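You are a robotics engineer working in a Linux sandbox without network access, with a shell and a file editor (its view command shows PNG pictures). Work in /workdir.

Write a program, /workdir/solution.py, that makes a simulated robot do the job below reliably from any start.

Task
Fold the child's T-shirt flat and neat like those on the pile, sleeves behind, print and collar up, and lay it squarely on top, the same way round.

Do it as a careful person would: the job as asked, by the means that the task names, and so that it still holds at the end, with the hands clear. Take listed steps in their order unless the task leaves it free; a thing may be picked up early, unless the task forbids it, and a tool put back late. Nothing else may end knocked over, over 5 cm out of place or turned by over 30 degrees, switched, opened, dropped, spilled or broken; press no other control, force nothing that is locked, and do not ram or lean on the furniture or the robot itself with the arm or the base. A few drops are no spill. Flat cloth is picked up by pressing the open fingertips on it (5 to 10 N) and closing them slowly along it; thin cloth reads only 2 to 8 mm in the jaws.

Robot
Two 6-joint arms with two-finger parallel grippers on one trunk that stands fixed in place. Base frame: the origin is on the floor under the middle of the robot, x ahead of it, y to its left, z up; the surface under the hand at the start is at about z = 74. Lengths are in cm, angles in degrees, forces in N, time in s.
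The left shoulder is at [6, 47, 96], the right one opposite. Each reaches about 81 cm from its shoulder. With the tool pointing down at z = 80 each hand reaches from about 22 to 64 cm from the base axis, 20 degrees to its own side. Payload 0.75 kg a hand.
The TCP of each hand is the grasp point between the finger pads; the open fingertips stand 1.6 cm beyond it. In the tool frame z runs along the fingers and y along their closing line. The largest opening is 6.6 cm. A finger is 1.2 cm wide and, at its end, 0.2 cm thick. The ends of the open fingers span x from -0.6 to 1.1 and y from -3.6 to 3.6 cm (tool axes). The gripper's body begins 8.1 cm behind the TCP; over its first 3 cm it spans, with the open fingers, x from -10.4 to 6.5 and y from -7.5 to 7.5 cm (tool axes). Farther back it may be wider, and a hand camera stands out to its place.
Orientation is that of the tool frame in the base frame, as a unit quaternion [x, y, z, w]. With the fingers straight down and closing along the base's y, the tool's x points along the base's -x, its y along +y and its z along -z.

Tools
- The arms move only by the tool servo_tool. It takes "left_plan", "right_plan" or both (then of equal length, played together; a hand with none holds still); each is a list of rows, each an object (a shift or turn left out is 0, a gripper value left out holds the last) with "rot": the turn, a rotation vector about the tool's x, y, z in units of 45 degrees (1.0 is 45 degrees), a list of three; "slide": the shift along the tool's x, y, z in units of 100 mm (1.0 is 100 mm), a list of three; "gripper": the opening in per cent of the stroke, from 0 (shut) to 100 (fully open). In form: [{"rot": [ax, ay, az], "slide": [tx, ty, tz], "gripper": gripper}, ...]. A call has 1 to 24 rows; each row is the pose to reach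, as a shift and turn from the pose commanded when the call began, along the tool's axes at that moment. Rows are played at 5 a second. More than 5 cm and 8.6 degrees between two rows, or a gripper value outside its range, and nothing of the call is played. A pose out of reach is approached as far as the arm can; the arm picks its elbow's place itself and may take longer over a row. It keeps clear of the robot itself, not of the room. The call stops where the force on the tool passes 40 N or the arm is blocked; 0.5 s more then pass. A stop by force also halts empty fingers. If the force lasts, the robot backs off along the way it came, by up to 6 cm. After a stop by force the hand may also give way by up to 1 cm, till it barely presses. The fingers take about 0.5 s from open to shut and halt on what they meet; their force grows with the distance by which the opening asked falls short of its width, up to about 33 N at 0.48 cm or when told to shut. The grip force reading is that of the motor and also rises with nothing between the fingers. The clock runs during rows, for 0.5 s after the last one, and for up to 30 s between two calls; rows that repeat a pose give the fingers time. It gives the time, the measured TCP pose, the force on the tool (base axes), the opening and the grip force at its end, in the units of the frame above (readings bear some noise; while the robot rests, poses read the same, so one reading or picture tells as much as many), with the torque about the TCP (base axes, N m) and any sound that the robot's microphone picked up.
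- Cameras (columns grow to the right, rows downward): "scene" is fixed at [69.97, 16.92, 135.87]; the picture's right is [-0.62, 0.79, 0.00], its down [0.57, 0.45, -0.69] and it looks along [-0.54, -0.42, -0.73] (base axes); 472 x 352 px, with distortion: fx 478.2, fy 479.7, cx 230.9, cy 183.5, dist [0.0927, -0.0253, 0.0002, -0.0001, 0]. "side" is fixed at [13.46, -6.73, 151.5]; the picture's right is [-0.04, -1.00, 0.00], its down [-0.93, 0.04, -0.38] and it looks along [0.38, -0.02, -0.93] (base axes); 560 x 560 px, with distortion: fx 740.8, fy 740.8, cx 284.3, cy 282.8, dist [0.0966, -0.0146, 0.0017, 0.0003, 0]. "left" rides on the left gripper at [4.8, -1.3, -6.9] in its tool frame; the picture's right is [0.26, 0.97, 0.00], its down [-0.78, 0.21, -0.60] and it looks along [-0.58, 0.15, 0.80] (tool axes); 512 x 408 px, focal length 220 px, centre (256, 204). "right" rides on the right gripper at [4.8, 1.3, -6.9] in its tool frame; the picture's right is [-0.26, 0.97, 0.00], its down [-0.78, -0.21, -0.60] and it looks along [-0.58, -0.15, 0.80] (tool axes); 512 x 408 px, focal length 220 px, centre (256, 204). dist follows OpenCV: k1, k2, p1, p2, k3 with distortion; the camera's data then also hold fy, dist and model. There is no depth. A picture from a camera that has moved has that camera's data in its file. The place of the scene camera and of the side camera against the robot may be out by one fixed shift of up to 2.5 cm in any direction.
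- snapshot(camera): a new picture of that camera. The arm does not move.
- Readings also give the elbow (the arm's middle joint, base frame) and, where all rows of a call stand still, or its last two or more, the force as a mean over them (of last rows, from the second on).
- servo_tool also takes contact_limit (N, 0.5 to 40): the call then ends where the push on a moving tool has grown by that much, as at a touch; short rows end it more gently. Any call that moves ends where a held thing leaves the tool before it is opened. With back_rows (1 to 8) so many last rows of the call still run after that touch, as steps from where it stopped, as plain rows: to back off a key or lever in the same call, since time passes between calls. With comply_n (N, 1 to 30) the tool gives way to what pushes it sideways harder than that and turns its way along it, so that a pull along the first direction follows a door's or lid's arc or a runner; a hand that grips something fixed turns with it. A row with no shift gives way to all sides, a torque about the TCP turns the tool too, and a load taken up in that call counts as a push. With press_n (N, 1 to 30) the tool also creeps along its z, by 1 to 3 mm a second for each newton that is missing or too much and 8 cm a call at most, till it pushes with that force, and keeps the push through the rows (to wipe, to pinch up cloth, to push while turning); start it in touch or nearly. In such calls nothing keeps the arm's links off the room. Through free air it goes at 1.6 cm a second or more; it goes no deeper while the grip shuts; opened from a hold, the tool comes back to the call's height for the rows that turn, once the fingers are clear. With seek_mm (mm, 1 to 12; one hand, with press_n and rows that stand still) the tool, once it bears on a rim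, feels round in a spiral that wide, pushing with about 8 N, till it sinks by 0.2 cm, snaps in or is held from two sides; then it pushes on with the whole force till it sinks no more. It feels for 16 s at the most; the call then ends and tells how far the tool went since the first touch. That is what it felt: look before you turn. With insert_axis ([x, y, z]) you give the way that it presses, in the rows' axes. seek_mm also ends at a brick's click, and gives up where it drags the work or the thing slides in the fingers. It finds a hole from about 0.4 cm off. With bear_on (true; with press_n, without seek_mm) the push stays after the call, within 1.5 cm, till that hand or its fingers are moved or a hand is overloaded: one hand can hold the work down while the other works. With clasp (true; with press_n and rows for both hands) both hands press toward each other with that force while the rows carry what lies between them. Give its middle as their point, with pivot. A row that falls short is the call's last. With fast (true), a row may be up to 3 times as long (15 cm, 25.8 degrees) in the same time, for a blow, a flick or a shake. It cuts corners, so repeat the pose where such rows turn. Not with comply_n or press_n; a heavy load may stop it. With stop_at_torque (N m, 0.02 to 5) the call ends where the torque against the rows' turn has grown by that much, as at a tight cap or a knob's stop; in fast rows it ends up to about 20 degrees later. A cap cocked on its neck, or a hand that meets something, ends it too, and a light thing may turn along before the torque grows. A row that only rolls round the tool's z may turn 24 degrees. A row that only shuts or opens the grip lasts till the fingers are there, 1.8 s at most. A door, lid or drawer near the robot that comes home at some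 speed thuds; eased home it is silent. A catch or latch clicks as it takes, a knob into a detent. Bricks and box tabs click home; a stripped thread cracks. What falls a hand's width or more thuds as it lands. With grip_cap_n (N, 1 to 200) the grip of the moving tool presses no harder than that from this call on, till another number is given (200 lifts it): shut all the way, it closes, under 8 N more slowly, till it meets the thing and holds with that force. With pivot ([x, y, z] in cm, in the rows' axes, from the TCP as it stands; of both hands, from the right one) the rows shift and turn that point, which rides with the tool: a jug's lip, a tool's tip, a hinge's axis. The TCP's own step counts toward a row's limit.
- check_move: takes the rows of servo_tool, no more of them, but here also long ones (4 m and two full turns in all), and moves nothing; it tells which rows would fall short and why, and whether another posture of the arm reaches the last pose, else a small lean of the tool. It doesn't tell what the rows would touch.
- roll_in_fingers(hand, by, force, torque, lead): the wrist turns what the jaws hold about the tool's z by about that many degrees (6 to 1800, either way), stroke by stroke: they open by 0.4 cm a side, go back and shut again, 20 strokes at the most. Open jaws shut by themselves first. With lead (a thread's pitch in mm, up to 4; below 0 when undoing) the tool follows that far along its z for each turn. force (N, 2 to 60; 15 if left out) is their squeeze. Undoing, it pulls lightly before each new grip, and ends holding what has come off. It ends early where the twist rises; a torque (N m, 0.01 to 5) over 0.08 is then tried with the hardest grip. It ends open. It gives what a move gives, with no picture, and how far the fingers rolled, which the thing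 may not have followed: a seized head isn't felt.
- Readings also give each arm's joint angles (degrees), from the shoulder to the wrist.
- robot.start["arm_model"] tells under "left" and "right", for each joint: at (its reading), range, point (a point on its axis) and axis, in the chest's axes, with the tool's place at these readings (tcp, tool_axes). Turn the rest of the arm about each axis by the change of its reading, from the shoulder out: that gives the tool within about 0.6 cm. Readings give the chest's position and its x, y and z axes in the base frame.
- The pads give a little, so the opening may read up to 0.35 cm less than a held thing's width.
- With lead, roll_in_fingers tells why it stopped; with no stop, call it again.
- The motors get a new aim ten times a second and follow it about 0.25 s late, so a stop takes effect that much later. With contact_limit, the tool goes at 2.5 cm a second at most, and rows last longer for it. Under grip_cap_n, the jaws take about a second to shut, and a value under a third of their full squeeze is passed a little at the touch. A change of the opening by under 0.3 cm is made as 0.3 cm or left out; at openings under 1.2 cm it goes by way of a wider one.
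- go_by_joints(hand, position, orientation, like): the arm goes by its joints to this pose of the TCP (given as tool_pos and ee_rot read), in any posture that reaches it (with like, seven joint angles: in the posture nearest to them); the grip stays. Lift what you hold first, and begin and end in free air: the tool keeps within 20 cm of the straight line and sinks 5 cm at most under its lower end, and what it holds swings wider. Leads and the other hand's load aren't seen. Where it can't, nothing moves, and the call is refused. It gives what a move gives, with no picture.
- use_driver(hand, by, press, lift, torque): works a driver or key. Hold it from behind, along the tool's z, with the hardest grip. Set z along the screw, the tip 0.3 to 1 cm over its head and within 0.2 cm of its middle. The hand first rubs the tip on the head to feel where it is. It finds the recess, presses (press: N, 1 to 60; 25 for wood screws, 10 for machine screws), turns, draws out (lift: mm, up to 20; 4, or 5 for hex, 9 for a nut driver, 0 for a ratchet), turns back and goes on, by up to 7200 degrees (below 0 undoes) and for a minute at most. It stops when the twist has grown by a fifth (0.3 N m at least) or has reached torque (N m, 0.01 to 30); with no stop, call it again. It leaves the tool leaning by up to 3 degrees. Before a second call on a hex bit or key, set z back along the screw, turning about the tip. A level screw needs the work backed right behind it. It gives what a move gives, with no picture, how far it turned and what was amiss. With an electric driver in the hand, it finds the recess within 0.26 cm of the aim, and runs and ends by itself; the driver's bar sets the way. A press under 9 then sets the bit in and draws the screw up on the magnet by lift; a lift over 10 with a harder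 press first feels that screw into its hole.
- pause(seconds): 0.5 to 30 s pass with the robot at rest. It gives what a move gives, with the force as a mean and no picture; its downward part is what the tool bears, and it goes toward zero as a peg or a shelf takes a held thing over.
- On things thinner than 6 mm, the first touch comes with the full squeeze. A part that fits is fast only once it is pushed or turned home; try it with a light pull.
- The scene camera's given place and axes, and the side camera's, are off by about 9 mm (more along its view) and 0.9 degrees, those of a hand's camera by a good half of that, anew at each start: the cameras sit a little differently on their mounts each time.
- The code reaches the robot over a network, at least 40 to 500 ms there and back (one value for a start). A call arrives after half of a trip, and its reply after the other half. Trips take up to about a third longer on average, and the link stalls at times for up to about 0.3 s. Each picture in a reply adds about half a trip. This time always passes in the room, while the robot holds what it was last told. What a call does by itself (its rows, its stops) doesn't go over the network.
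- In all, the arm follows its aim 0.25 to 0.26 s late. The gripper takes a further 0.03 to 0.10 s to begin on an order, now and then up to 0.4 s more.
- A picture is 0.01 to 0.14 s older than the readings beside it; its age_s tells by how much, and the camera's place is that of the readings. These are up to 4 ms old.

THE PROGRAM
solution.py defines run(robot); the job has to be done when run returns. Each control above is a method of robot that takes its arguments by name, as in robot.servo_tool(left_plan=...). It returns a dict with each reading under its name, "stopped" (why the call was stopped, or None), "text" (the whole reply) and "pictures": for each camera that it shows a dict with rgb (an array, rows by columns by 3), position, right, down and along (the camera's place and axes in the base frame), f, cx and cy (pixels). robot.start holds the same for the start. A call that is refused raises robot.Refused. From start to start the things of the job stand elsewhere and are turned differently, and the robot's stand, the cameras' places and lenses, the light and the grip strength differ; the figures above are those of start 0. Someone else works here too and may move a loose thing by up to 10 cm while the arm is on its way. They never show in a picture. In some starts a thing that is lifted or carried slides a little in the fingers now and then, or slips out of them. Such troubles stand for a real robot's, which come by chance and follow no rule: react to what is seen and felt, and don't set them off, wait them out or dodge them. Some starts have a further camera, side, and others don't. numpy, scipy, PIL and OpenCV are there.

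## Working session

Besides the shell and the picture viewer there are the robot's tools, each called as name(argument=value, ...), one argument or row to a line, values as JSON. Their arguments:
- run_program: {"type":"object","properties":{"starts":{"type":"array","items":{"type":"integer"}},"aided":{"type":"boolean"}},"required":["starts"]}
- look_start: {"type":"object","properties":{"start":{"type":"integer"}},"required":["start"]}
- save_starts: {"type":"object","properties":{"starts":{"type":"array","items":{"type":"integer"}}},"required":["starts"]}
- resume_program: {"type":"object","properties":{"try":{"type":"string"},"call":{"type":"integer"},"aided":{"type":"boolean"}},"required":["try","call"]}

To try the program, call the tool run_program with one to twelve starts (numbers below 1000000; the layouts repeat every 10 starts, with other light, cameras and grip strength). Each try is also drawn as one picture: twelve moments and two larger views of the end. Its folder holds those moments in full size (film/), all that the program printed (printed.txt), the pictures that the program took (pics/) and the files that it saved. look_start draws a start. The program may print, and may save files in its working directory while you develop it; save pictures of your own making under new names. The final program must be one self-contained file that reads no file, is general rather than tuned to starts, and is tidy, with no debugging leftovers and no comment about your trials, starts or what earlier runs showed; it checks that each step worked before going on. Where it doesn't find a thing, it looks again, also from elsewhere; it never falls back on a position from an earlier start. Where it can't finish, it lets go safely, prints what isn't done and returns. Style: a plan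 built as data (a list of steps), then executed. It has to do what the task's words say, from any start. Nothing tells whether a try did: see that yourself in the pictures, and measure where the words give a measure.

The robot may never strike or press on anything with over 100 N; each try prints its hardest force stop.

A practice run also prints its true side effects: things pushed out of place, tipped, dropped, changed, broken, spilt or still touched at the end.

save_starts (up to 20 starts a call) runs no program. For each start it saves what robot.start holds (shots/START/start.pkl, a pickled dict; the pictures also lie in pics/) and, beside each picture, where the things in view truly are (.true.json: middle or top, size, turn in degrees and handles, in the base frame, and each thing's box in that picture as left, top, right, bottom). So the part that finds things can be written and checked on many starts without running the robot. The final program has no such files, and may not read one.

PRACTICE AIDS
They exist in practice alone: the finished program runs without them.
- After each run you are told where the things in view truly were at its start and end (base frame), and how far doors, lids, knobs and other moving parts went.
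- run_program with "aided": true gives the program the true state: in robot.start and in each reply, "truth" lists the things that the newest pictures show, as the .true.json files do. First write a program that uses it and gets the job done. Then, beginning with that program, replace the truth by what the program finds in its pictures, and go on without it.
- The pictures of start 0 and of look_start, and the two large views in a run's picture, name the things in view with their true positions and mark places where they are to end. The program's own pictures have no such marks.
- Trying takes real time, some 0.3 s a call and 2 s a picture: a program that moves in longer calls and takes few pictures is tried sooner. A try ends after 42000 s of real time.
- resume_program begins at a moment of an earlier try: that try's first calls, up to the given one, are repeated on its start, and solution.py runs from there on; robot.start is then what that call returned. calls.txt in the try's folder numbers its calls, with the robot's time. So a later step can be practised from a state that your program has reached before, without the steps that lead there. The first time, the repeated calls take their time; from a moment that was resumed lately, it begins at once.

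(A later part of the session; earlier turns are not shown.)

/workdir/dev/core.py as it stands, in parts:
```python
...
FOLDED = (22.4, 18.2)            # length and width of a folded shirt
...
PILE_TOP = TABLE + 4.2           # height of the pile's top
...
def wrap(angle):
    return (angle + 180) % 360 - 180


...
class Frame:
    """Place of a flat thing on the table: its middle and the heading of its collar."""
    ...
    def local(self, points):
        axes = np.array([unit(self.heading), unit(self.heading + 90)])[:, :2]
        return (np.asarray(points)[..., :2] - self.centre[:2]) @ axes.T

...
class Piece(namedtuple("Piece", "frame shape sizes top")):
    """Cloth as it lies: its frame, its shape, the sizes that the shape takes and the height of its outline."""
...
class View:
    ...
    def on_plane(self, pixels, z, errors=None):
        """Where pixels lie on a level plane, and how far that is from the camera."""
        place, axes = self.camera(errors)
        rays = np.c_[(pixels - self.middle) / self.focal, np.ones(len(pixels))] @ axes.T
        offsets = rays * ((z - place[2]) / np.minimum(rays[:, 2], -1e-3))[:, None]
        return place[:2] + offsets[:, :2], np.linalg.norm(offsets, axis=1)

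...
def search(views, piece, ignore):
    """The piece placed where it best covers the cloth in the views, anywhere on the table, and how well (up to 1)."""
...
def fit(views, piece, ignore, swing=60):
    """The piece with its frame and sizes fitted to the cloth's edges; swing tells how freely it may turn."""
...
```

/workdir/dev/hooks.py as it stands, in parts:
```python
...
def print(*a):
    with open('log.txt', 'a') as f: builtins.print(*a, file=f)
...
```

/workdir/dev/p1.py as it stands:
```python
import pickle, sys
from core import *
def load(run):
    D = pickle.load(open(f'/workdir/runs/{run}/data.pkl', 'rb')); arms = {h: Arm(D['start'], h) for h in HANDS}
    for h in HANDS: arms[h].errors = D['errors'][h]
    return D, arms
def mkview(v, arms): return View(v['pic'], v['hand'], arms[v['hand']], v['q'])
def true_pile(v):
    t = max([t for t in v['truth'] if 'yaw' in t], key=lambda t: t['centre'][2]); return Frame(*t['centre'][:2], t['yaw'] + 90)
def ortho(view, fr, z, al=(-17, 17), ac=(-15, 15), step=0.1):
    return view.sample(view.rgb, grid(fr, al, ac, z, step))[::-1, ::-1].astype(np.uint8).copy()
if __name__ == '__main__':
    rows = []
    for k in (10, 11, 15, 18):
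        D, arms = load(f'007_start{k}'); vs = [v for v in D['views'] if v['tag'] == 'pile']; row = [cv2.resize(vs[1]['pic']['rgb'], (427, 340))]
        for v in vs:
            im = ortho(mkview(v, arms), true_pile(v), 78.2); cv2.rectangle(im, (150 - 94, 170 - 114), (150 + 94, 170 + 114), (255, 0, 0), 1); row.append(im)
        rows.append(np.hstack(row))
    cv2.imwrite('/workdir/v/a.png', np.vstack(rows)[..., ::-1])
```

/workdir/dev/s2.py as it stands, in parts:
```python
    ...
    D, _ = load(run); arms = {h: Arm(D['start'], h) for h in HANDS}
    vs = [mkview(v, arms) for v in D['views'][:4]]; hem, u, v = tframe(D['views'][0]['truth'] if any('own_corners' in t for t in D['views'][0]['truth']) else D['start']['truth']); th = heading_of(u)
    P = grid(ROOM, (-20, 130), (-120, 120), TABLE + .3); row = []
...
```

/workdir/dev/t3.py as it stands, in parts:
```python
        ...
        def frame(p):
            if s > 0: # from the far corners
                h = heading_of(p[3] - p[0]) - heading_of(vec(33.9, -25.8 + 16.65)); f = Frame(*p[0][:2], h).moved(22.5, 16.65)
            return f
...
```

View /tmp/a.png

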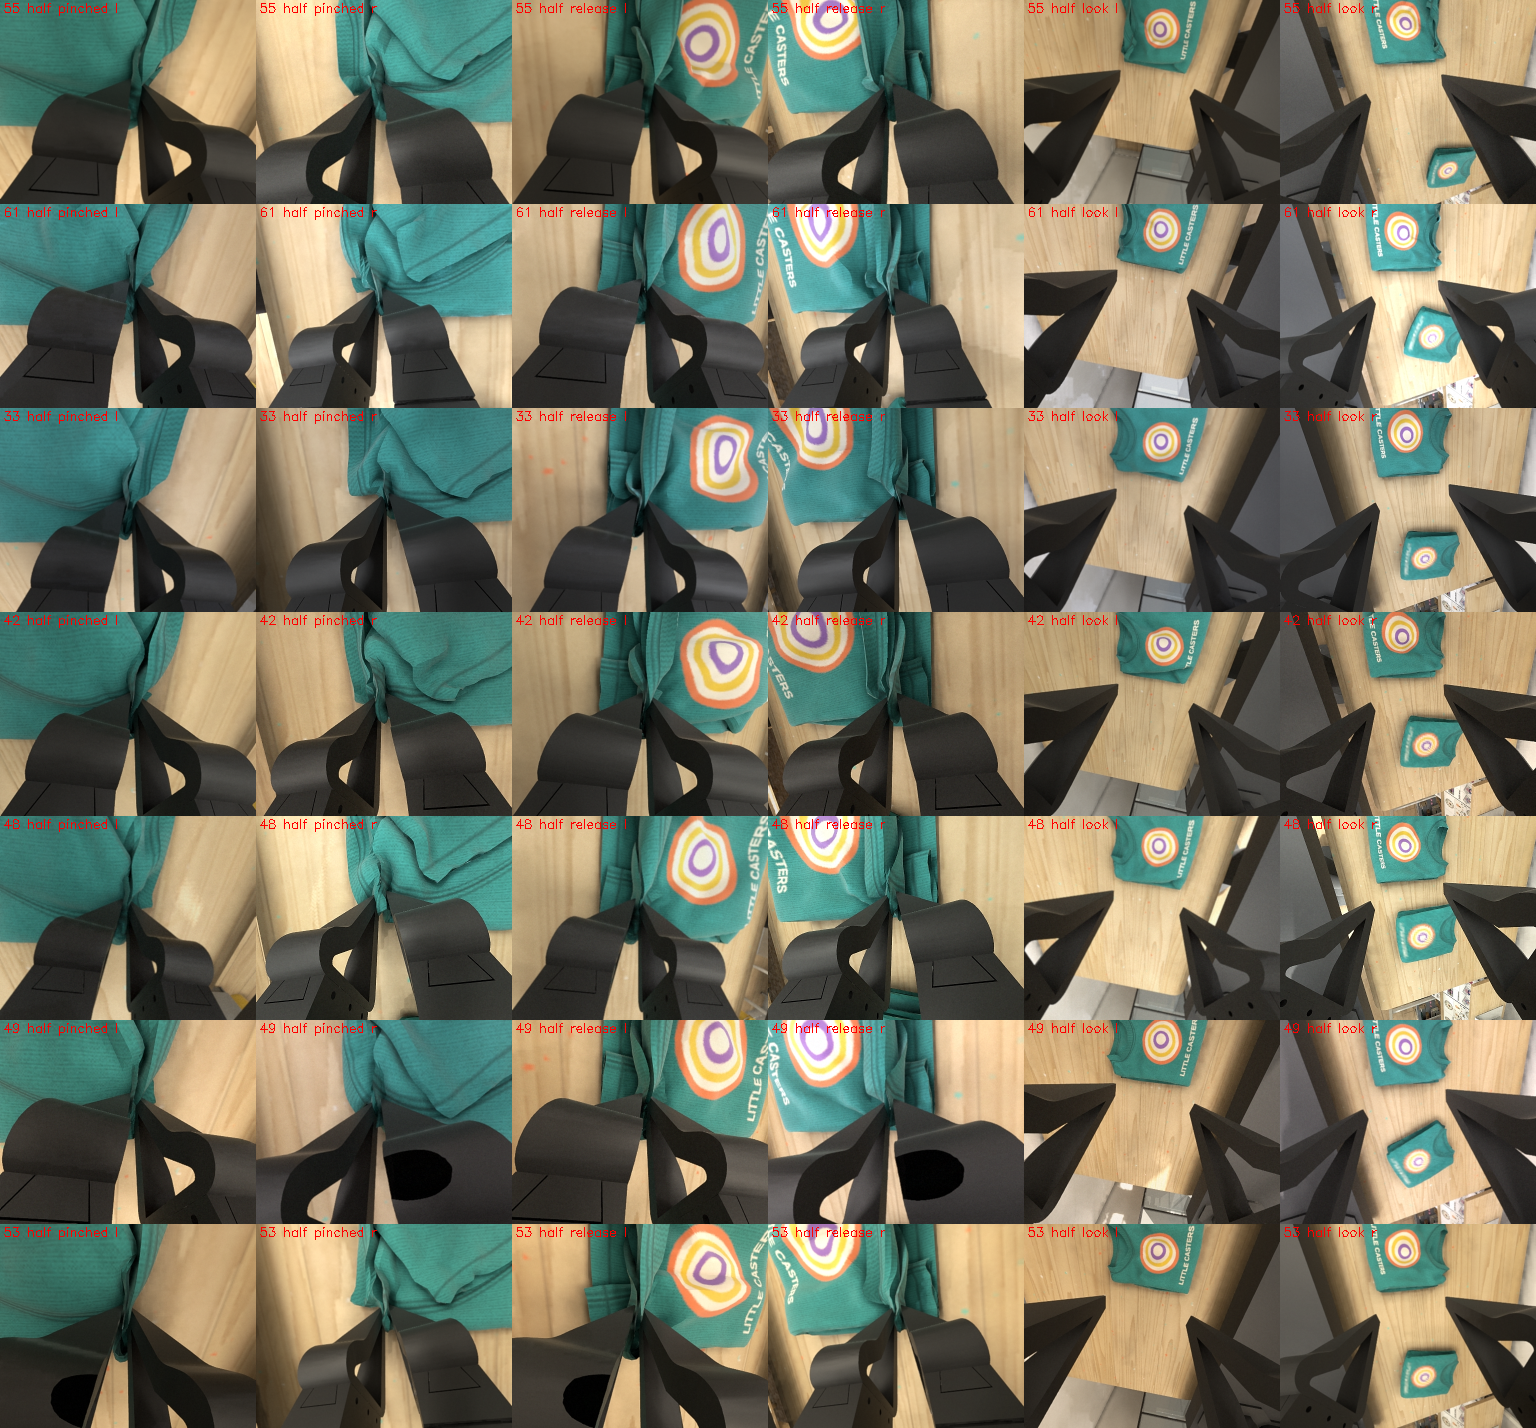

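```bash
cd /workdir/dev && cat > zoom.py <<'E'
"""usage: zoom.py out cols 'tag regex' runs -> each view rectified on the shirt"""
import sys, re
from p1 import *
cols = int(sys.argv[2]); ims = []; N = 1536 // cols
for run in sys.argv[4:]:
    D, arms = load(run)
    for v in D['views']:
        if re.search(sys.argv[3], v['tag'] + ' ' + v['hand']):
            t = [t for t in v['truth'] if 'own_corners' in t][0]; c = t['centre']
            im = ortho(mkview(v, arms), Frame(c[0], c[1], 0), c[2], (-14, 16), (-15, 15), 30 / N)[:N, :N].copy()
            cv2.putText(im, f"{run[9:]} {v['tag']} {v['hand'][0]} {t['top_z']} {t['neck'][2]}", (3, 14), 0, 0.5, (255, 0, 0), 1); ims.append(im)
ims += [np.zeros_like(ims[0])] * (-len(ims) % cols)
cv2.imwrite(sys.argv[1], np.vstack([np.hstack(ims[i:i + cols]) for i in range(0, len(ims), cols)])[..., ::-1])
E
python3 zoom.py /tmp/a.png 4 '(half|dock) look' 013_start55 013_start61 012_start33 013_start42; for r in ../runs/01[1-3]_*; do echo -n "$(basename $r) "; grep -E 'RELEASE half|FIT half look' $r/log.txt | sed 's/.*corners \[\[\([0-9.]*\),[^]]*\], \[\([0-9.]*\),.*neck/hem \1 \2 neck/' | tr '\n' ' '; grep 'PINCH half' $r/log.txt | cut -c22-; done
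```

```text
011_start20 hem 47.4 47.2 neck [43.7, -0.9, 78.4] top 79.3 open 0.25 hem 47.4 47.3 neck [49.1, -1.6, 74.5] top 78.1 open 0.27  {'left': 0.56, 'right': 0.46}
011_start21 hem 47.4 46.6 neck [42.7, -1.3, 78.2] top 79.3 open 0.25 hem 47.4 46.8 neck [49.2, -1.5, 74.2] top 78.3 open 0.27  {'left': 0.5, 'right': 0.5}
011_start22 hem 48.3 47.6 neck [42.9, -0.3, 78.3] top 78.6 open 0.26 hem 48.3 47.5 neck [48.5, 0.2, 75.1] top 77.9 open 0.27  {'left': 0.41, 'right': 0.41}
011_start23 hem 48.0 47.6 neck [43.6, -2.3, 77.9] top 78.7 open 0.25 hem 48.0 47.7 neck [50.0, -2.3, 74.8] top 77.8 open 0.27  {'left': 0.48, 'right': 0.6}
011_start24 hem 47.4 46.7 neck [43.0, -0.6, 77.5] top 78.7 open 0.26 hem 47.4 46.8 neck [49.4, -0.1, 74.5] top 77.4 open 0.27  {'left': 0.61, 'right': 0.45}
011_start25 hem 47.6 46.7 neck [42.8, -3.6, 77.4] top 79.2 open 0.25 hem 47.7 46.7 neck [48.6, -4.5, 74.2] top 78.1 open 0.27  {'left': 0.43, 'right': 0.43}
011_start26 hem 48.8 47.7 neck [43.4, -1.8, 77.8] top 78.5 open 0.25 hem 48.8 47.8 neck [49.3, -2.2, 74.6] top 77.8 open 0.26  {'left': 0.46, 'right': 0.49}
011_start27 hem 47.4 47.2 neck [43.5, -2.3, 77.7] top 78.5 open 0.24 hem 47.6 47.4 neck [50.6, -2.3, 74.3] top 77.6 open 0.27  {'left': 0.46, 'right': 0.61}
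011_start28 hem 48.2 46.7 neck [42.9, -1.8, 78.9] top 79.8 open 0.25 hem 48.2 47.1 neck [47.2, -1.4, 74.8] top 78.9 open 0.25  {'left': 0.35, 'right': 0.45}
011_start29 hem 47.9 47.0 neck [43.4, -0.1, 77.9] top 79.2 open 0.24 hem 47.9 47.2 neck [51.2, -0.4, 74.2] top 78.4 open 0.28  {'left': 0.46, 'right': 0.51}
011_start31 hem 47.7 47.0 neck [43.7, -1.8, 78.6] top 79.4 open 0.24 hem 47.7 47.5 neck [50.8, -2.2, 74.2] top 78.6 open 0.28  {'left': 0.45, 'right': 0.48}
011_start35 hem 48.1 47.3 neck [43.5, -1.5, 77.9] top 78.8 open 0.26 hem 47.9 47.4 neck [49.2, -1.7, 74.5] top 78.6 open 0.27  {'left': 0.44, 'right': 0.62}
012_start30 hem 47.4 45.2 neck [42.9, -1.6, 78.5] top 79.4 open 0.25 hem 47.3 45.6 neck [50.1, -1.9, 74.2] top 77.7 open 0.29  {'left': 0.48, 'right': 0.46}
012_start32 hem 47.3 46.8 neck [43.3, -0.7, 77.5] top 79.1 open 0.24 hem 47.3 46.8 neck [49.7, -0.3, 74.4] top 77.6 open 0.27  {'left': 0.62, 'right': 0.41}
012_start33 hem 48.3 46.8 neck [44.0, -1.5, 77.6] top 79.5 open 0.25 hem 48.3 47.1 neck [49.3, -1.8, 74.6] top 79.7 open 0.27  {'left': 0.7, 'right': 0.41}
012_start34 hem 47.7 47.4 neck [43.6, -1.3, 77.6] top 78.9 open 0.25 hem 47.7 47.5 neck [50.2, -1.3, 74.4] top 77.7 open 0.27  {'left': 0.66, 'right': 0.64}
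012_start36 hem 46.9 45.9 neck [43.0, -1.7, 77.3] top 79.2 open 0.25 hem 47.0 46.1 neck [49.4, -1.5, 74.3] top 77.6 open 0.28  {'left': 0.49, 'right': 0.52}
012_start37 hem 46.3 46.1 neck [41.2, -2.2, 77.2] top 78.6 open 0.25 hem 46.3 46.2 neck [49.6, -1.8, 74.2] top 77.2 open 0.28  {'left': 0.62, 'right': 0.69}
012_start38 hem 48.7 47.0 neck [43.7, -1.0, 77.5] top 79.5 open 0.24 hem 48.8 47.1 neck [50.5, -0.6, 74.4] top 78.0 open 0.27  {'left': 0.46, 'right': 0.49}
012_start39 hem 49.2 48.4 neck [45.3, -2.9, 77.6] top 78.3 open 0.25 hem 49.1 48.5 neck [51.7, -2.3, 74.2] top 77.9 open 0.29  {'left': 0.51, 'right': 0.41}
012_start40 hem 47.0 46.5 neck [43.3, -3.4, 78.6] top 79.2 open 0.26 hem 46.9 46.6 neck [48.9, -4.2, 74.2] top 78.0 open 0.28  {'left': 0.41, 'right': 0.73}
012_start41 hem 47.8 47.3 neck [43.0, -0.4, 77.0] top 78.6 open 0.24 hem 47.9 47.3 neck [50.8, -1.0, 74.2] top 78.1 open 0.28  {'left': 0.87, 'right': 0.44}
012_start45 hem 48.2 47.0 neck [43.8, -2.6, 78.1] top 78.5 open 0.25 hem 48.5 47.5 neck [50.1, -3.0, 74.6] top 77.6 open 0.27  {'left': 0.48, 'right': 0.51}
012_start51 hem 48.1 47.2 neck [43.5, 0.1, 77.8] top 79.1 open 0.25 hem 48.1 47.3 neck [49.8, -0.7, 74.2] top 78.7 open 0.28  {'left': 0.56, 'right': 0.44}
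013_start42 hem 47.5 45.9 neck [42.3, 0.7, 78.2] top 79.1 open 0.24 hem 47.4 45.8 neck [48.9, 0.7, 74.9] top 78.5 open 0.26  {'left': 0.47, 'right': 0.5}
013_start43 hem 47.0 46.3 neck [42.2, -1.4, 77.8] top 79.2 open 0.23 hem 47.0 46.3 neck [49.9, -1.3, 74.2] top 77.9 open 0.27  {'left': 0.49, 'right': 0.44}
013_start44 hem 47.0 46.8 neck [42.6, -1.9, 77.8] top 79.0 open 0.26 hem 46.9 46.8 neck [49.3, -1.4, 74.2] top 77.6 open 0.28  {'left': 0.49, 'right': 0.59}
013_start46 hem 47.7 46.4 neck [42.1, -1.9, 77.4] top 78.9 open 0.26 hem 48.0 46.7 neck [50.3, -2.0, 74.2] top 77.9 open 0.29  {'left': 0.59, 'right': 0.52}
013_start47 hem 46.3 45.6 neck [41.4, -3.1, 77.5] top 79.1 open 0.26 hem 46.3 46.2 neck [49.7, -3.2, 74.2] top 77.4 open 0.28  {'left': 0.5, 'right': 0.46}
013_start48 hem 47.1 46.9 neck [42.3, -2.3, 77.2] top 78.6 open 0.26 hem 47.0 47.1 neck [49.4, -1.7, 74.2] top 78.5 open 0.27  {'left': 0.44, 'right': 0.86}
013_start49 hem 47.6 46.8 neck [43.1, -2.1, 77.5] top 78.9 open 0.25 hem 47.6 47.0 neck [50.0, -2.2, 74.2] top 77.5 open 0.27  {'left': 0.49, 'right': 0.48}
013_start50 013_start53 hem 47.7 46.3 neck [42.7, 0.2, 78.0] top 79.2 open 0.24 hem 47.8 46.5 neck [49.3, -0.1, 74.6] top 77.8 open 0.27  {'left': 0.51, 'right': 0.51}
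013_start55 hem 46.3 45.5 neck [41.5, -2.8, 77.4] top 79.1 open 0.24 hem 46.4 45.9 neck [44.7, -2.3, 78.8] top 80.2 open 0.26  {'left': 0.71, 'right': 0.71}
013_start60 hem 45.3 44.3 neck [40.6, -2.4, 76.9] top 79.5 open 0.24 hem 45.4 44.4 neck [48.7, -2.9, 74.2] top 77.8 open 0.28  {'left': 0.65, 'right': 0.65}
013_start61 hem 47.8 46.1 neck [42.2, 0.5, 77.2] top 79.0 open 0.25 hem 47.7 46.6 neck [45.7, 0.2, 76.6] top 79.0 open 0.26  {'left': 0.48, 'right': 0.45}
```

View /tmp/a.png

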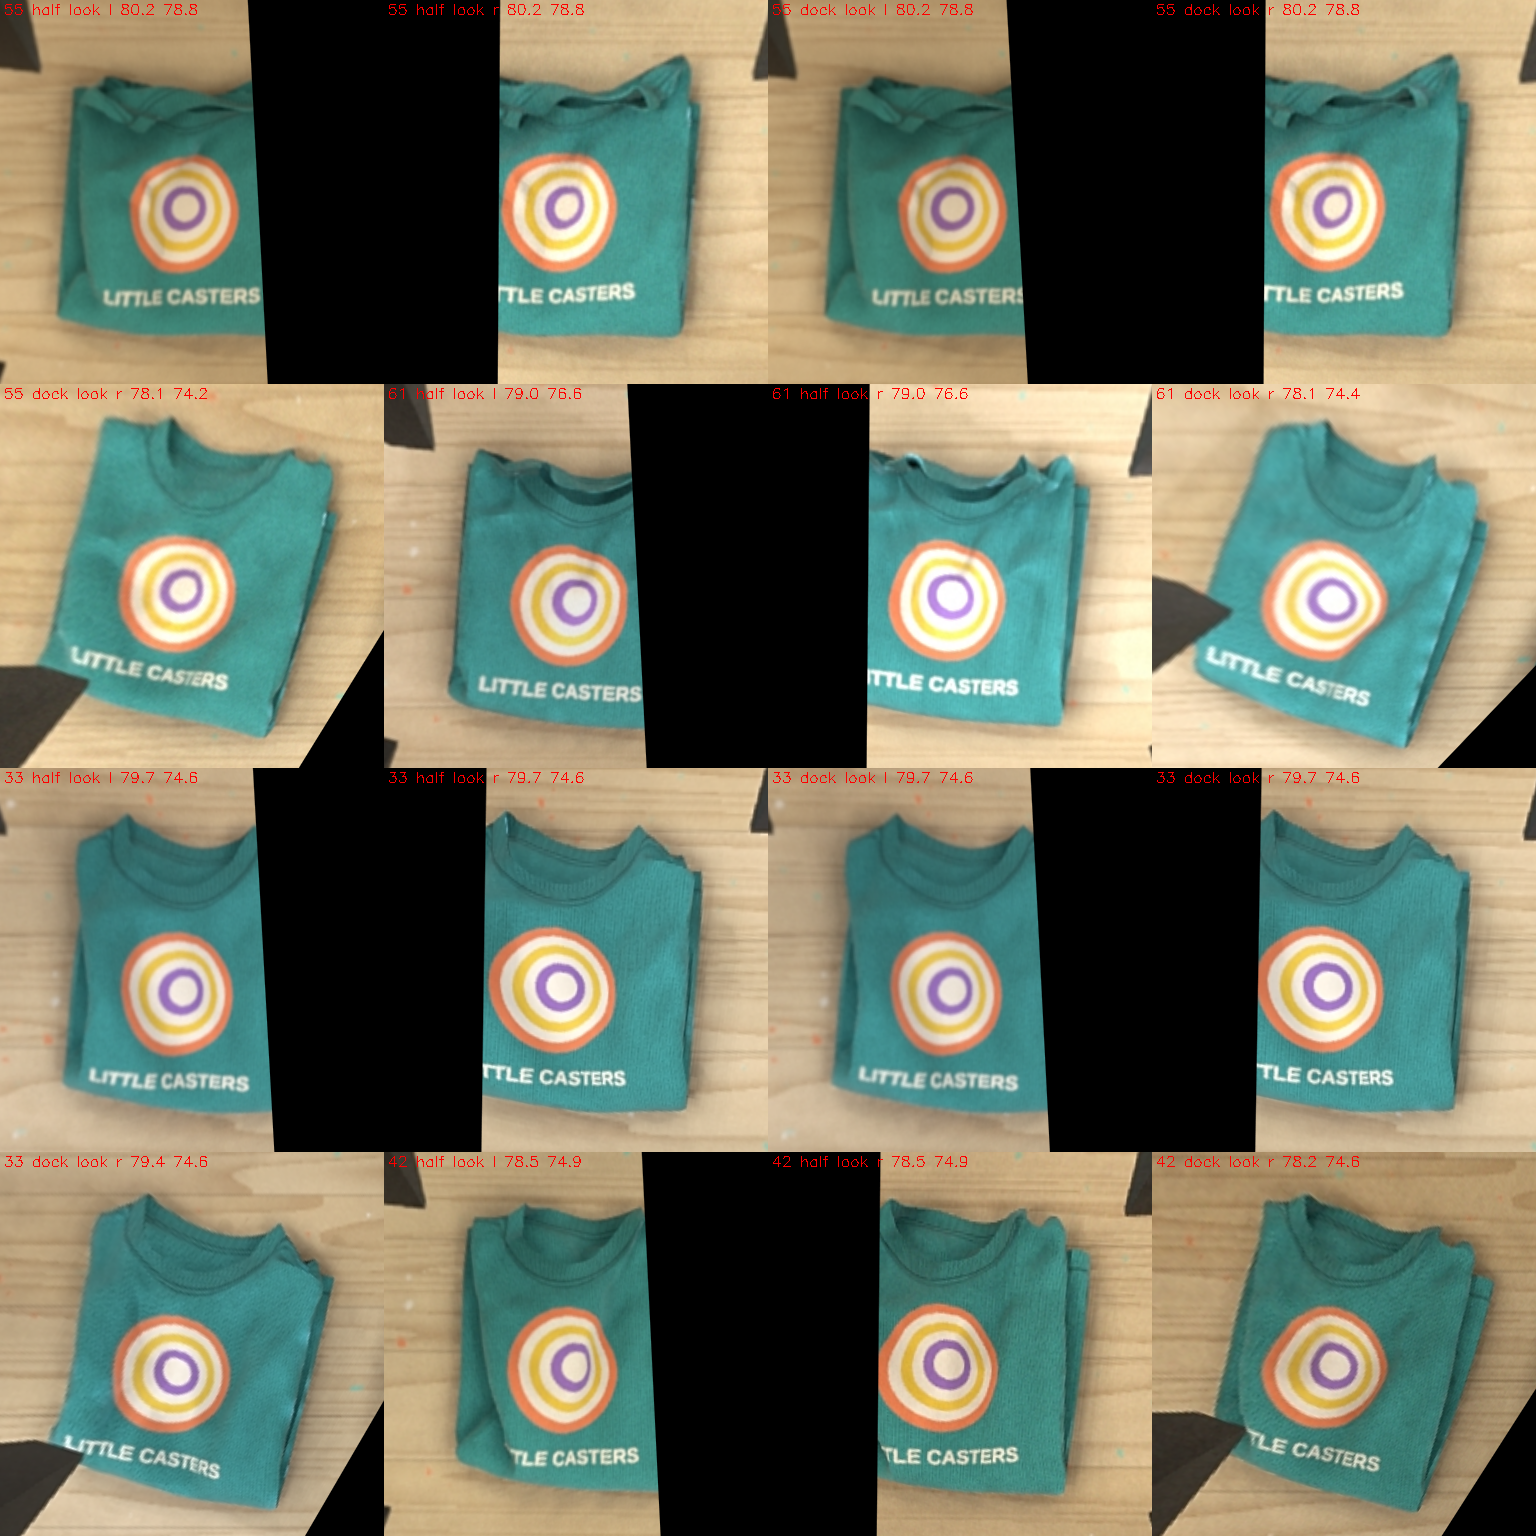

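```bash
cd /workdir/dev && cat > q1.py <<'E'
from p1 import *
import glob, os, re
np.set_printoptions(precision=1, suppress=True, linewidth=220, sign=' ', floatmode='fixed')
out = []
for run in sorted(os.path.basename(p) for p in glob.glob('../runs/01[1-3]_*')):
    D, arms = load(run); m = [k for k in D['marks'] if k['tag'] == 'pile look']
    if not m: continue
    pile = Frame(*m[-1]['frame'])
    for v in D['views']:
        if v['tag'] not in ('final look', 'laid look') or (run[2] == '1' and v['tag'] == 'laid look'): continue
        V = mkview(v, arms); tp = true_pile(v); t = [t for t in v['truth'] if 'own_corners' in t][0]
        C = tp.local(np.array(t['corners'])); C = C[np.argsort(np.arctan2(C[:, 1], C[:, 0]))]; N = tp.local(np.array(t['neck'])); M = tp.local(np.array(t['centre']))
        f = fit([V], Piece(pile, printed_shape, FOLDED, PILE_TOP + 1.2), nowhere)
        red, green, blue = cv2.GaussianBlur(V.rgb.astype(np.float32), (0, 0), 1).transpose(2, 0, 1)
        px = np.argwhere((blue > 1.15 * green) & (red > 1.05 * green) & (blue > 60))[:, ::-1]; o = pile.local(V.on_plane(px, PILE_TOP + 2.8)[0]); o = np.median(o[np.linalg.norm(o - [-3, 0], axis=1) < 6], 0)
        e = pile.local(V.on_plane(V.edges, PILE_TOP + 1.2)[0]); e = e[np.linalg.norm(e - [-2, 0], axis=1) < 18]
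        def ext(sel, k, s): return np.percentile(s * e[sel, k], 80) if sel.sum() > 2 else np.nan
        sp, co = (e[:, 0] < -4) & (e[:, 0] > -9), (e[:, 0] > 2) & (e[:, 0] < 7); L, R = e[:, 1] > 6, e[:, 1] < -6
        sides = np.array([ext(sp & R, 1, -1), ext(co & R, 1, -1), ext(co & L, 1, 1), ext(sp & L, 1, 1)])
        row = dict(run=run, tag=v['tag'], C=C, N=N, M=M, fit=np.r_[pile.local(f.frame.centre), wrap(f.frame.heading - pile.heading)], sizes=np.array(f.sizes), o=o, sides=sides, perr=np.r_[tp.local(pile.centre), wrap(pile.heading - tp.heading)])
        out.append(row); print(run[9:], v['tag'][:4], 'perr', row['perr'], 'M', M, 'N', N, 'across', C[:, 1], '| fit', row['fit'], row['sizes'], 'print', o, 'sides', sides)
pickle.dump(out, open('/tmp/q1.pkl', 'wb'))
E
python3 q1.py
```

```text
20 fina perr [-0.1  0.7 -0.2] M [-0.8  0.2] N [10.0 -0.4] across [-9.3 -7.9 10.7  8.2] | fit [ 0.3 -0.2  8.2] [ 22.5  19.0] print [-2.2 -2.1] sides [ nan  9.1  9.8  8.9]
21 fina perr [-0.3  0.5 -0.4] M [-1.1 -0.8] N [ 9.8 -1.2] across [-9.7 -9.8  8.1  7.7] | fit [-0.1 -1.3  1.3] [ 22.1  18.8] print [-1.8 -1.9] sides [  6.6  10.7   8.3   8.0]
22 fina perr [-0.2  0.1 -1.4] M [-1.9 -0.3] N [ 8.4  0.8] across [-10.9  -8.3  10.4   7.5] | fit [-0.7 -0.5  7.0] [ 21.7  18.6] print [-3.6 -1.3] sides [  6.9  10.5   9.7   8.2]
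23 fina perr [-0.0  0.3 -1.0] M [-1.1 -0.8] N [ 9.6 -0.6] across [-9.4 -9.1  9.6  7.6] | fit [ 0.1 -1.2  5.4] [ 22.0  19.5] print [-2.3 -2.0] sides [  6.3  10.7   9.0   8.4]
24 fina perr [ 0.0  0.4 -0.3] M [-1.1  0.8] N [ 9.7  1.3] across [-8.5 -7.8 10.6  8.6] | fit [ 0.1  0.3  3.5] [ 21.8  19.1] print [-2.1 -0.4] sides [  nan   9.2  10.1   9.4]
25 fina perr [-0.3  0.6 -0.1] M [-1.5  0.3] N [ 9.2  0.3] across [-9.7 -8.6 10.6  7.6] | fit [-0.1 -0.1  4.1] [ 22.4  19.2] print [-2.3 -1.0] sides [ nan  9.4  9.5  9.4]
26 fina perr [ 0.3  0.2 -0.8] M [-0.6  0.4] N [ 9.8 -0.2] across [-8.2 -8.5  9.9  9.0] | fit [ 0.4 -0.3  0.3] [ 21.8  19.3] print [-2.3 -1.1] sides [  nan  10.0   9.4   9.6]
27 fina perr [ 0.6  0.6  0.0] M [-1.2  0.0] N [ 9.9 -0.4] across [-9.0 -9.6 11.2  8.5] | fit [ 0.2 -0.6  5.9] [ 22.5  20.4] print [-1.8 -2.1] sides [  nan  10.2   9.7   9.5]
28 fina perr [ 0.1  0.7 -0.3] M [-1.3  0.4] N [ 7.7  1.3] across [-10.1  -8.0  11.2   8.9] | fit [-0.1  0.1  5.3] [ 21.7  18.9] print [-2.7 -0.6] sides [  nan   9.2  10.4   8.8]
29 fina perr [-0.3  0.3 -0.6] M [-0.9 -0.0] N [10.3 -1.2] across [ -8.4 -10.4   8.4   9.2] | fit [ 0.2 -0.6 -0.9] [ 22.6  19.4] print [-1.8 -1.7] sides [  nan  10.5   9.4   9.1]
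31 fina perr [-0.2  0.5 -0.2] M [-1.5 -0.7] N [ 8.6 -0.9] across [-10.6  -8.8   9.2   8.1] | fit [-0.3 -1.1  6.0] [ 22.1  19.3] print [-1.9 -2.6] sides [  7.2  10.4   9.1   8.2]
35 fina perr [ 0.2  1.0  0.2] M [-1.3  0.2] N [ 8.6 -0.0] across [-8.9 -8.7 11.1 10.0] | fit [-0.1 -0.5  3.9] [ 21.2  20.7] print [-2.8 -2.1] sides [  nan  10.6  10.0   9.9]
30 fina perr [ 0.5  1.0  0.4] M [-1.5  0.2] N [ 9.1  0.3] across [-10.5  -6.9  11.3   7.9] | fit [-0.1 -0.1 10.6] [ 22.9  19.6] print [-2.0 -1.6] sides [  6.9   9.6  10.8   9.2]
30 laid perr [ 0.5  1.1  0.4] M [-1.7  0.3] N [ 9.0  0.2] across [-10.5  -6.8  11.3   8.1] | fit [-0.4 -0.1  8.9] [ 23.1  19.5] print [-2.5 -1.4] sides [ 10.6   9.5  10.7   9.2]
32 fina perr [-0.3  1.5 -5.1] M [-2.3  2.7] N [ 8.6  3.0] across [-6.7 -6.6 12.1 10.7] | fit [-0.8 -0.4  6.3] [ 22.5  20.0] print [-3.1  0.1] sides [ 10.9  10.3  10.5   9.1]
32 laid perr [-0.2  1.5 -5.1] M [-2.7  2.6] N [ 8.3  2.6] across [-6.7 -7.0 11.9 10.9] | fit [-1.1 -0.5  5.6] [ 23.0  20.0] print [-3.8  0.0] sides [ 10.9  10.3  10.5   9.2]
33 fina perr [-0.2  0.4 -0.9] M [-3.3  1.1] N [ 5.8  4.1] across [-10.6  -4.3  12.5   7.1] | fit [-1.4  1.2 10.4] [ 22.3  20.6] print [-4.2  0.2] sides [ 10.6   9.3  11.8  10.3]
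33 laid perr [-0.2  0.4 -0.9] M [-5.6 -0.4] N [ 4.4  1.3] across [-11.3  -7.3   9.7   7.5] | fit [-3.7 -0.5  8.2] [ 21.0  19.5] print [-7.1 -1.6] sides [ 11.0   9.3   9.1   9.1]
34 fina perr [-0.1  0.5 -0.5] M [-1.7  0.8] N [ 9.1  2.3] across [-9.2 -6.1 11.7  7.7] | fit [-0.3  0.6 10.4] [ 22.5  18.8] print [-2.7 -0.5] sides [  9.9   9.2  11.4   9.1]
34 laid perr [-0.0  0.5 -0.5] M [-2.2  0.8] N [ 8.8  1.9] across [-9.7 -6.8 11.4  8.0] | fit [-1.0  0.4  6.8] [ 22.7  18.7] print [-3.2 -0.5] sides [  9.7   9.2  11.3   9.2]
36 fina perr [ 0.6  1.3 -4.3] M [-1.9  1.7] N [ 7.8  1.5] across [-7.5 -5.1 11.2 10.8] | fit [-0.4 -0.3  3.1] [ 21.9  19.7] print [-2.7 -0.8] sides [ 10.5  10.1   9.8   9.3]
36 laid perr [ 0.7  1.3 -4.3] M [-2.2  1.7] N [ 7.8  1.2] across [-7.5 -5.9 11.0 11.1] | fit [-0.8 -0.4  3.1] [ 22.6  19.7] print [-3.2 -0.8] sides [ 10.5  10.1   9.7   9.3]
37 fina perr [ 0.2  0.4 -0.3] M [-2.4  0.6] N [ 8.0  1.1] across [-9.8 -5.5 11.2  8.1] | fit [-0.9  0.2  9.9] [ 22.5  19.3] print [-3.0 -1.1] sides [ 10.0   9.2  10.8   9.4]
37 laid perr [ 0.3  0.5 -0.3] M [-2.6  0.6] N [ 7.9  0.8] across [-9.8 -5.8 11.3  8.3] | fit [-1.4  0.1  7.9] [ 22.3  19.2] print [-4.0 -0.9] sides [ 10.1   9.2  10.8   9.3]
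38 fina perr [-0.2  0.7  0.1] M [-1.1  0.4] N [ 9.9  0.5] across [-9.0 -8.6 11.2  8.2] | fit [ 0.2 -0.0  4.3] [ 22.1  19.0] print [-2.1 -1.3] sides [  9.5   9.6  10.0   9.2]
38 laid perr [-0.2  0.7  0.1] M [-1.6  0.3] N [ 9.3 -0.2] across [-9.2 -9.6 11.1  8.5] | fit [-0.4 -0.1 -0.1] [ 22.3  19.2] print [-2.7 -1.1] sides [  9.7  10.0   9.9   9.2]
39 fina perr [-0.2  0.4 -0.3] M [-1.9  0.1] N [ 8.3  1.4] across [-10.4  -6.9  10.5   7.6] | fit [-0.4 -0.3  8.0] [ 22.1  19.7] print [-2.9 -0.9] sides [  nan  10.1  10.4   9.0]
39 laid perr [-0.2  0.4 -0.3] M [-2.4 -0.2] N [ 7.8  0.4] across [-10.7  -8.2  11.4   7.7] | fit [-1.2 -0.5  6.9] [ 22.2  19.7] print [-4.3 -1.8] sides [ nan  9.9  9.9  9.0]
40 fina perr [ 0.5  0.5  0.0] M [-2.1 -0.2] N [ 8.3  0.2] across [-10.5  -8.3  11.7   7.7] | fit [-0.6 -0.4 10.6] [ 22.5  19.9] print [-2.7 -2.5] sides [  nan   9.9  10.0   9.2]
40 laid perr [ 0.5  0.6  1.0] M [-2.3 -0.2] N [ 8.3  0.2] across [-10.8  -8.7  11.7   7.6] | fit [-0.8 -0.5  7.8] [ 23.1  19.7] print [-3.1 -2.3] sides [ nan  9.9  9.9  9.0]
41 fina perr [-0.0  0.5 -0.6] M [-2.9 -0.7] N [ 7.3  0.9] across [-11.3  -7.3  10.8   6.7] | fit [-1.3 -0.6 12.0] [ 22.7  19.2] print [-3.4 -1.9] sides [ 11.5   9.6  10.3   8.4]
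41 laid perr [-0.0  0.5 -0.6] M [-3.2 -0.8] N [ 7.4  0.9] across [-11.4  -8.0  10.7   7.0] | fit [-1.7 -0.7 10.3] [ 22.6  19.4] print [-4.1 -1.8] sides [ 11.5   9.7  10.3   8.5]
45 fina perr [ 0.0  0.9 -0.0] M [-1.7  0.4] N [ 9.0  1.5] across [-9.6 -7.1 10.9  7.5] | fit [-0.2 -0.1  5.3] [ 22.3  18.5] print [-2.6 -1.2] sides [ 9.7  9.2  9.8  8.9]
45 laid perr [ 0.0  0.9 -0.0] M [-4.9 -1.3] N [ 5.7 -1.7] across [-10.3 -10.2   8.7   7.6] | fit [-3.1 -1.7  1.6] [ 21.7  18.6] print [-6.4 -2.8] sides [ 11.0  10.8   7.7   7.7]
51 fina perr [-0.5  0.3  0.4] M [-3.1 -0.3] N [ 6.2  2.2] across [-11.7  -1.8  12.1   5.9] | fit [-1.5 -0.3 10.9] [ 22.5  20.2] print [-3.9 -1.3] sides [  nan   9.4  10.3   9.1]
51 laid perr [-0.5  0.3  0.4] M [-3.5 -0.3] N [ 6.4  1.7] across [-11.7  -5.0  12.1   6.2] | fit [-2.1 -0.4  9.3] [ 22.4  20.2] print [-5.0 -1.4] sides [  nan   9.4  10.2   9.1]
42 fina perr [ 0.0  0.1 -1.3] M [-0.9  0.4] N [ 9.9 -0.2] across [-7.5 -8.6 10.0  9.9] | fit [ 0.4  0.1 -0.5] [ 21.9  18.9] print [-2.0 -0.9] sides [ 9.1  9.7  9.6  9.5]
42 laid perr [ 0.0  0.1 -0.3] M [-1.2  0.2] N [ 9.6 -0.5] across [-7.8 -9.1 10.2  9.3] | fit [ 0.0 -0.1 -0.7] [ 22.2  19.1] print [-2.4 -0.9] sides [ 9.4  9.8  9.5  9.3]
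43 fina perr [-0.0  0.3 -1.0] M [-0.7 -2.0] N [10.4 -3.8] across [ -8.8 -12.6   5.9   7.6] | fit [ 0.7 -2.3 -2.2] [ 22.0  19.6] print [-1.7 -4.1] sides [ 11.5  13.0   7.7   8.0]
43 laid perr [-0.0  0.3 -1.0] M [-0.9 -2.1] N [10.4 -3.8] across [ -9.2 -12.6   5.9   7.5] | fit [ 0.6 -2.5 -1.9] [ 22.1  19.9] print [-1.7 -4.0] sides [  nan  12.9   7.7   7.7]
44 fina perr [ 0.1  0.3 -0.4] M [-0.3  1.3] N [10.4 -1.3] across [-6.1 -9.5 11.0 11.5] | fit [ 0.8  0.5 -7.0] [ 21.9  20.4] print [-1.4 -1.1] sides [  9.0  10.3  10.6  12.0]
44 laid perr [ 0.1  0.3 -0.4] M [-0.4  1.2] N [10.4 -1.3] across [-6.2 -9.4 11.1 11.4] | fit [ 0.8  0.5 -6.2] [ 21.9  20.4] print [-1.4 -1.0] sides [  9.0  10.3  10.5  11.9]
46 fina perr [ 0.1  0.5 -0.7] M [-0.8  0.7] N [10.2 -1.7] across [ -7.4 -10.6  10.2  12.0] | fit [ 0.7 -0.0 -7.0] [ 22.3  20.1] print [-1.7 -0.6] sides [  9.1  11.0  10.0  11.2]
46 laid perr [ 0.1  0.5 -0.7] M [-1.3  0.8] N [ 9.7 -2.2] across [ -7.3 -10.8  10.2  12.3] | fit [-0.1 -0.0 -9.0] [ 22.6  19.9] print [-2.5 -0.3] sides [  9.1  11.1   9.7  11.2]
47 fina perr [ 0.6  0.4 -0.0] M [-0.6  0.7] N [10.5 -1.7] across [ -6.2 -10.5  10.3  11.8] | fit [ 0.8  0.1 -6.3] [ 22.2  19.7] print [-1.4 -1.3] sides [  9.0  10.5   9.5  11.3]
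47 laid perr [ 0.6  0.4 -0.0] M [-0.9  0.5] N [10.4 -2.0] across [ -6.8 -11.0   7.5  11.1] | fit [ 0.6 -0.2 -6.9] [ 22.4  19.6] print [-1.6 -1.4] sides [  9.2  10.7   9.4  10.6]
48 fina perr [-0.1  0.8 -0.3] M [-1.3  1.2] N [ 9.6 -0.9] across [-6.7 -9.9 10.2 11.4] | fit [ 0.2 -0.1 -4.8] [ 21.6  19.8] print [-2.4 -1.9] sides [  9.4  10.6   9.6  10.6]
48 laid perr [-0.1  0.8 -0.3] M [-1.5  1.1] N [ 9.5 -1.0] across [-7.3 -9.9 10.3 11.1] | fit [ 0.0 -0.2 -3.3] [ 22.2  19.8] print [-2.5 -1.8] sides [  9.6  10.6   9.6  10.3]
49 fina perr [-0.2  0.5 -0.4] M [-0.7  0.5] N [10.3 -1.1] across [-7.5 -9.2  8.4 10.1] | fit [ 0.7 -0.0 -2.0] [ 22.3  19.3] print [-1.8 -0.7] sides [  8.9  10.1   9.7   9.9]
49 laid perr [-0.2  0.5 -0.4] M [-0.8  0.4] N [10.2 -1.2] across [-7.4 -9.4 10.1  9.6] | fit [ 0.5 -0.2 -0.9] [ 22.5  19.3] print [-2.1 -1.0] sides [  9.3  10.2   9.6   9.4]
53 fina perr [-0.1  0.5 -0.6] M [-0.5 -0.5] N [10.4 -1.5] across [ -7.1 -10.8   7.1   9.4] | fit [ 1.0 -1.0 -5.9] [ 22.0  18.6] print [-1.6 -1.2] sides [  9.2  10.9   8.5   9.0]
53 laid perr [-0.1  0.5 -0.6] M [-0.7 -0.6] N [10.3 -1.7] across [ -8.3 -10.7   7.0   9.3] | fit [ 0.6 -1.0 -4.7] [ 22.3  18.7] print [-1.8 -1.2] sides [  9.8  10.9   8.5   8.9]
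55 fina perr [ 0.3  0.6 -0.2] M [-0.3  0.0] N [10.9 -2.1] across [ -7.6 -11.3   8.1  10.6] | fit [ 1.0 -0.6 -4.8] [ 22.6  20.4] print [-1.3 -1.8] sides [  9.5  11.4   9.7  10.3]
55 laid perr [ 0.3  0.6 -0.2] M [-0.7 -0.1] N [10.3 -2.7] across [ -7.8 -11.8   7.7  10.9] | fit [ 0.6 -0.7 -7.4] [ 22.5  20.3] print [-1.9 -1.5] sides [  9.9  11.8   9.6  10.1]
60 fina perr [ 0.7  0.5  0.3] M [-0.9 -0.2] N [10.1 -0.6] across [-8.4 -9.1  7.7  9.5] | fit [ 0.4 -0.5 -2.3] [ 22.9  18.2] print [-1.3 -0.5] sides [ 9.3  9.9  8.5  9.0]
60 laid perr [ 0.7  0.5  0.3] M [-1.0 -0.2] N [10.1 -0.6] across [-8.4 -9.3  7.6  9.4] | fit [ 0.3 -0.6 -2.4] [ 22.8  18.1] print [-1.6 -0.5] sides [ 9.4  9.9  8.4  8.9]
61 fina perr [-0.3  0.6 -0.6] M [-1.3  0.3] N [ 9.9 -1.0] across [ -7.9 -10.0  10.4   8.7] | fit [ 0.1 -0.4  2.5] [ 21.7  19.7] print [-2.2 -2.0] sides [  9.2  10.2   9.7   9.4]
61 laid perr [-0.3  0.6 -0.6] M [-1.6  0.3] N [ 9.7 -1.2] across [ -8.0 -10.7  10.4   8.8] | fit [-0.2 -0.3 -0.5] [ 22.1  19.2] print [-2.6 -1.8] sides [  9.5  10.4   9.6   9.2]
```

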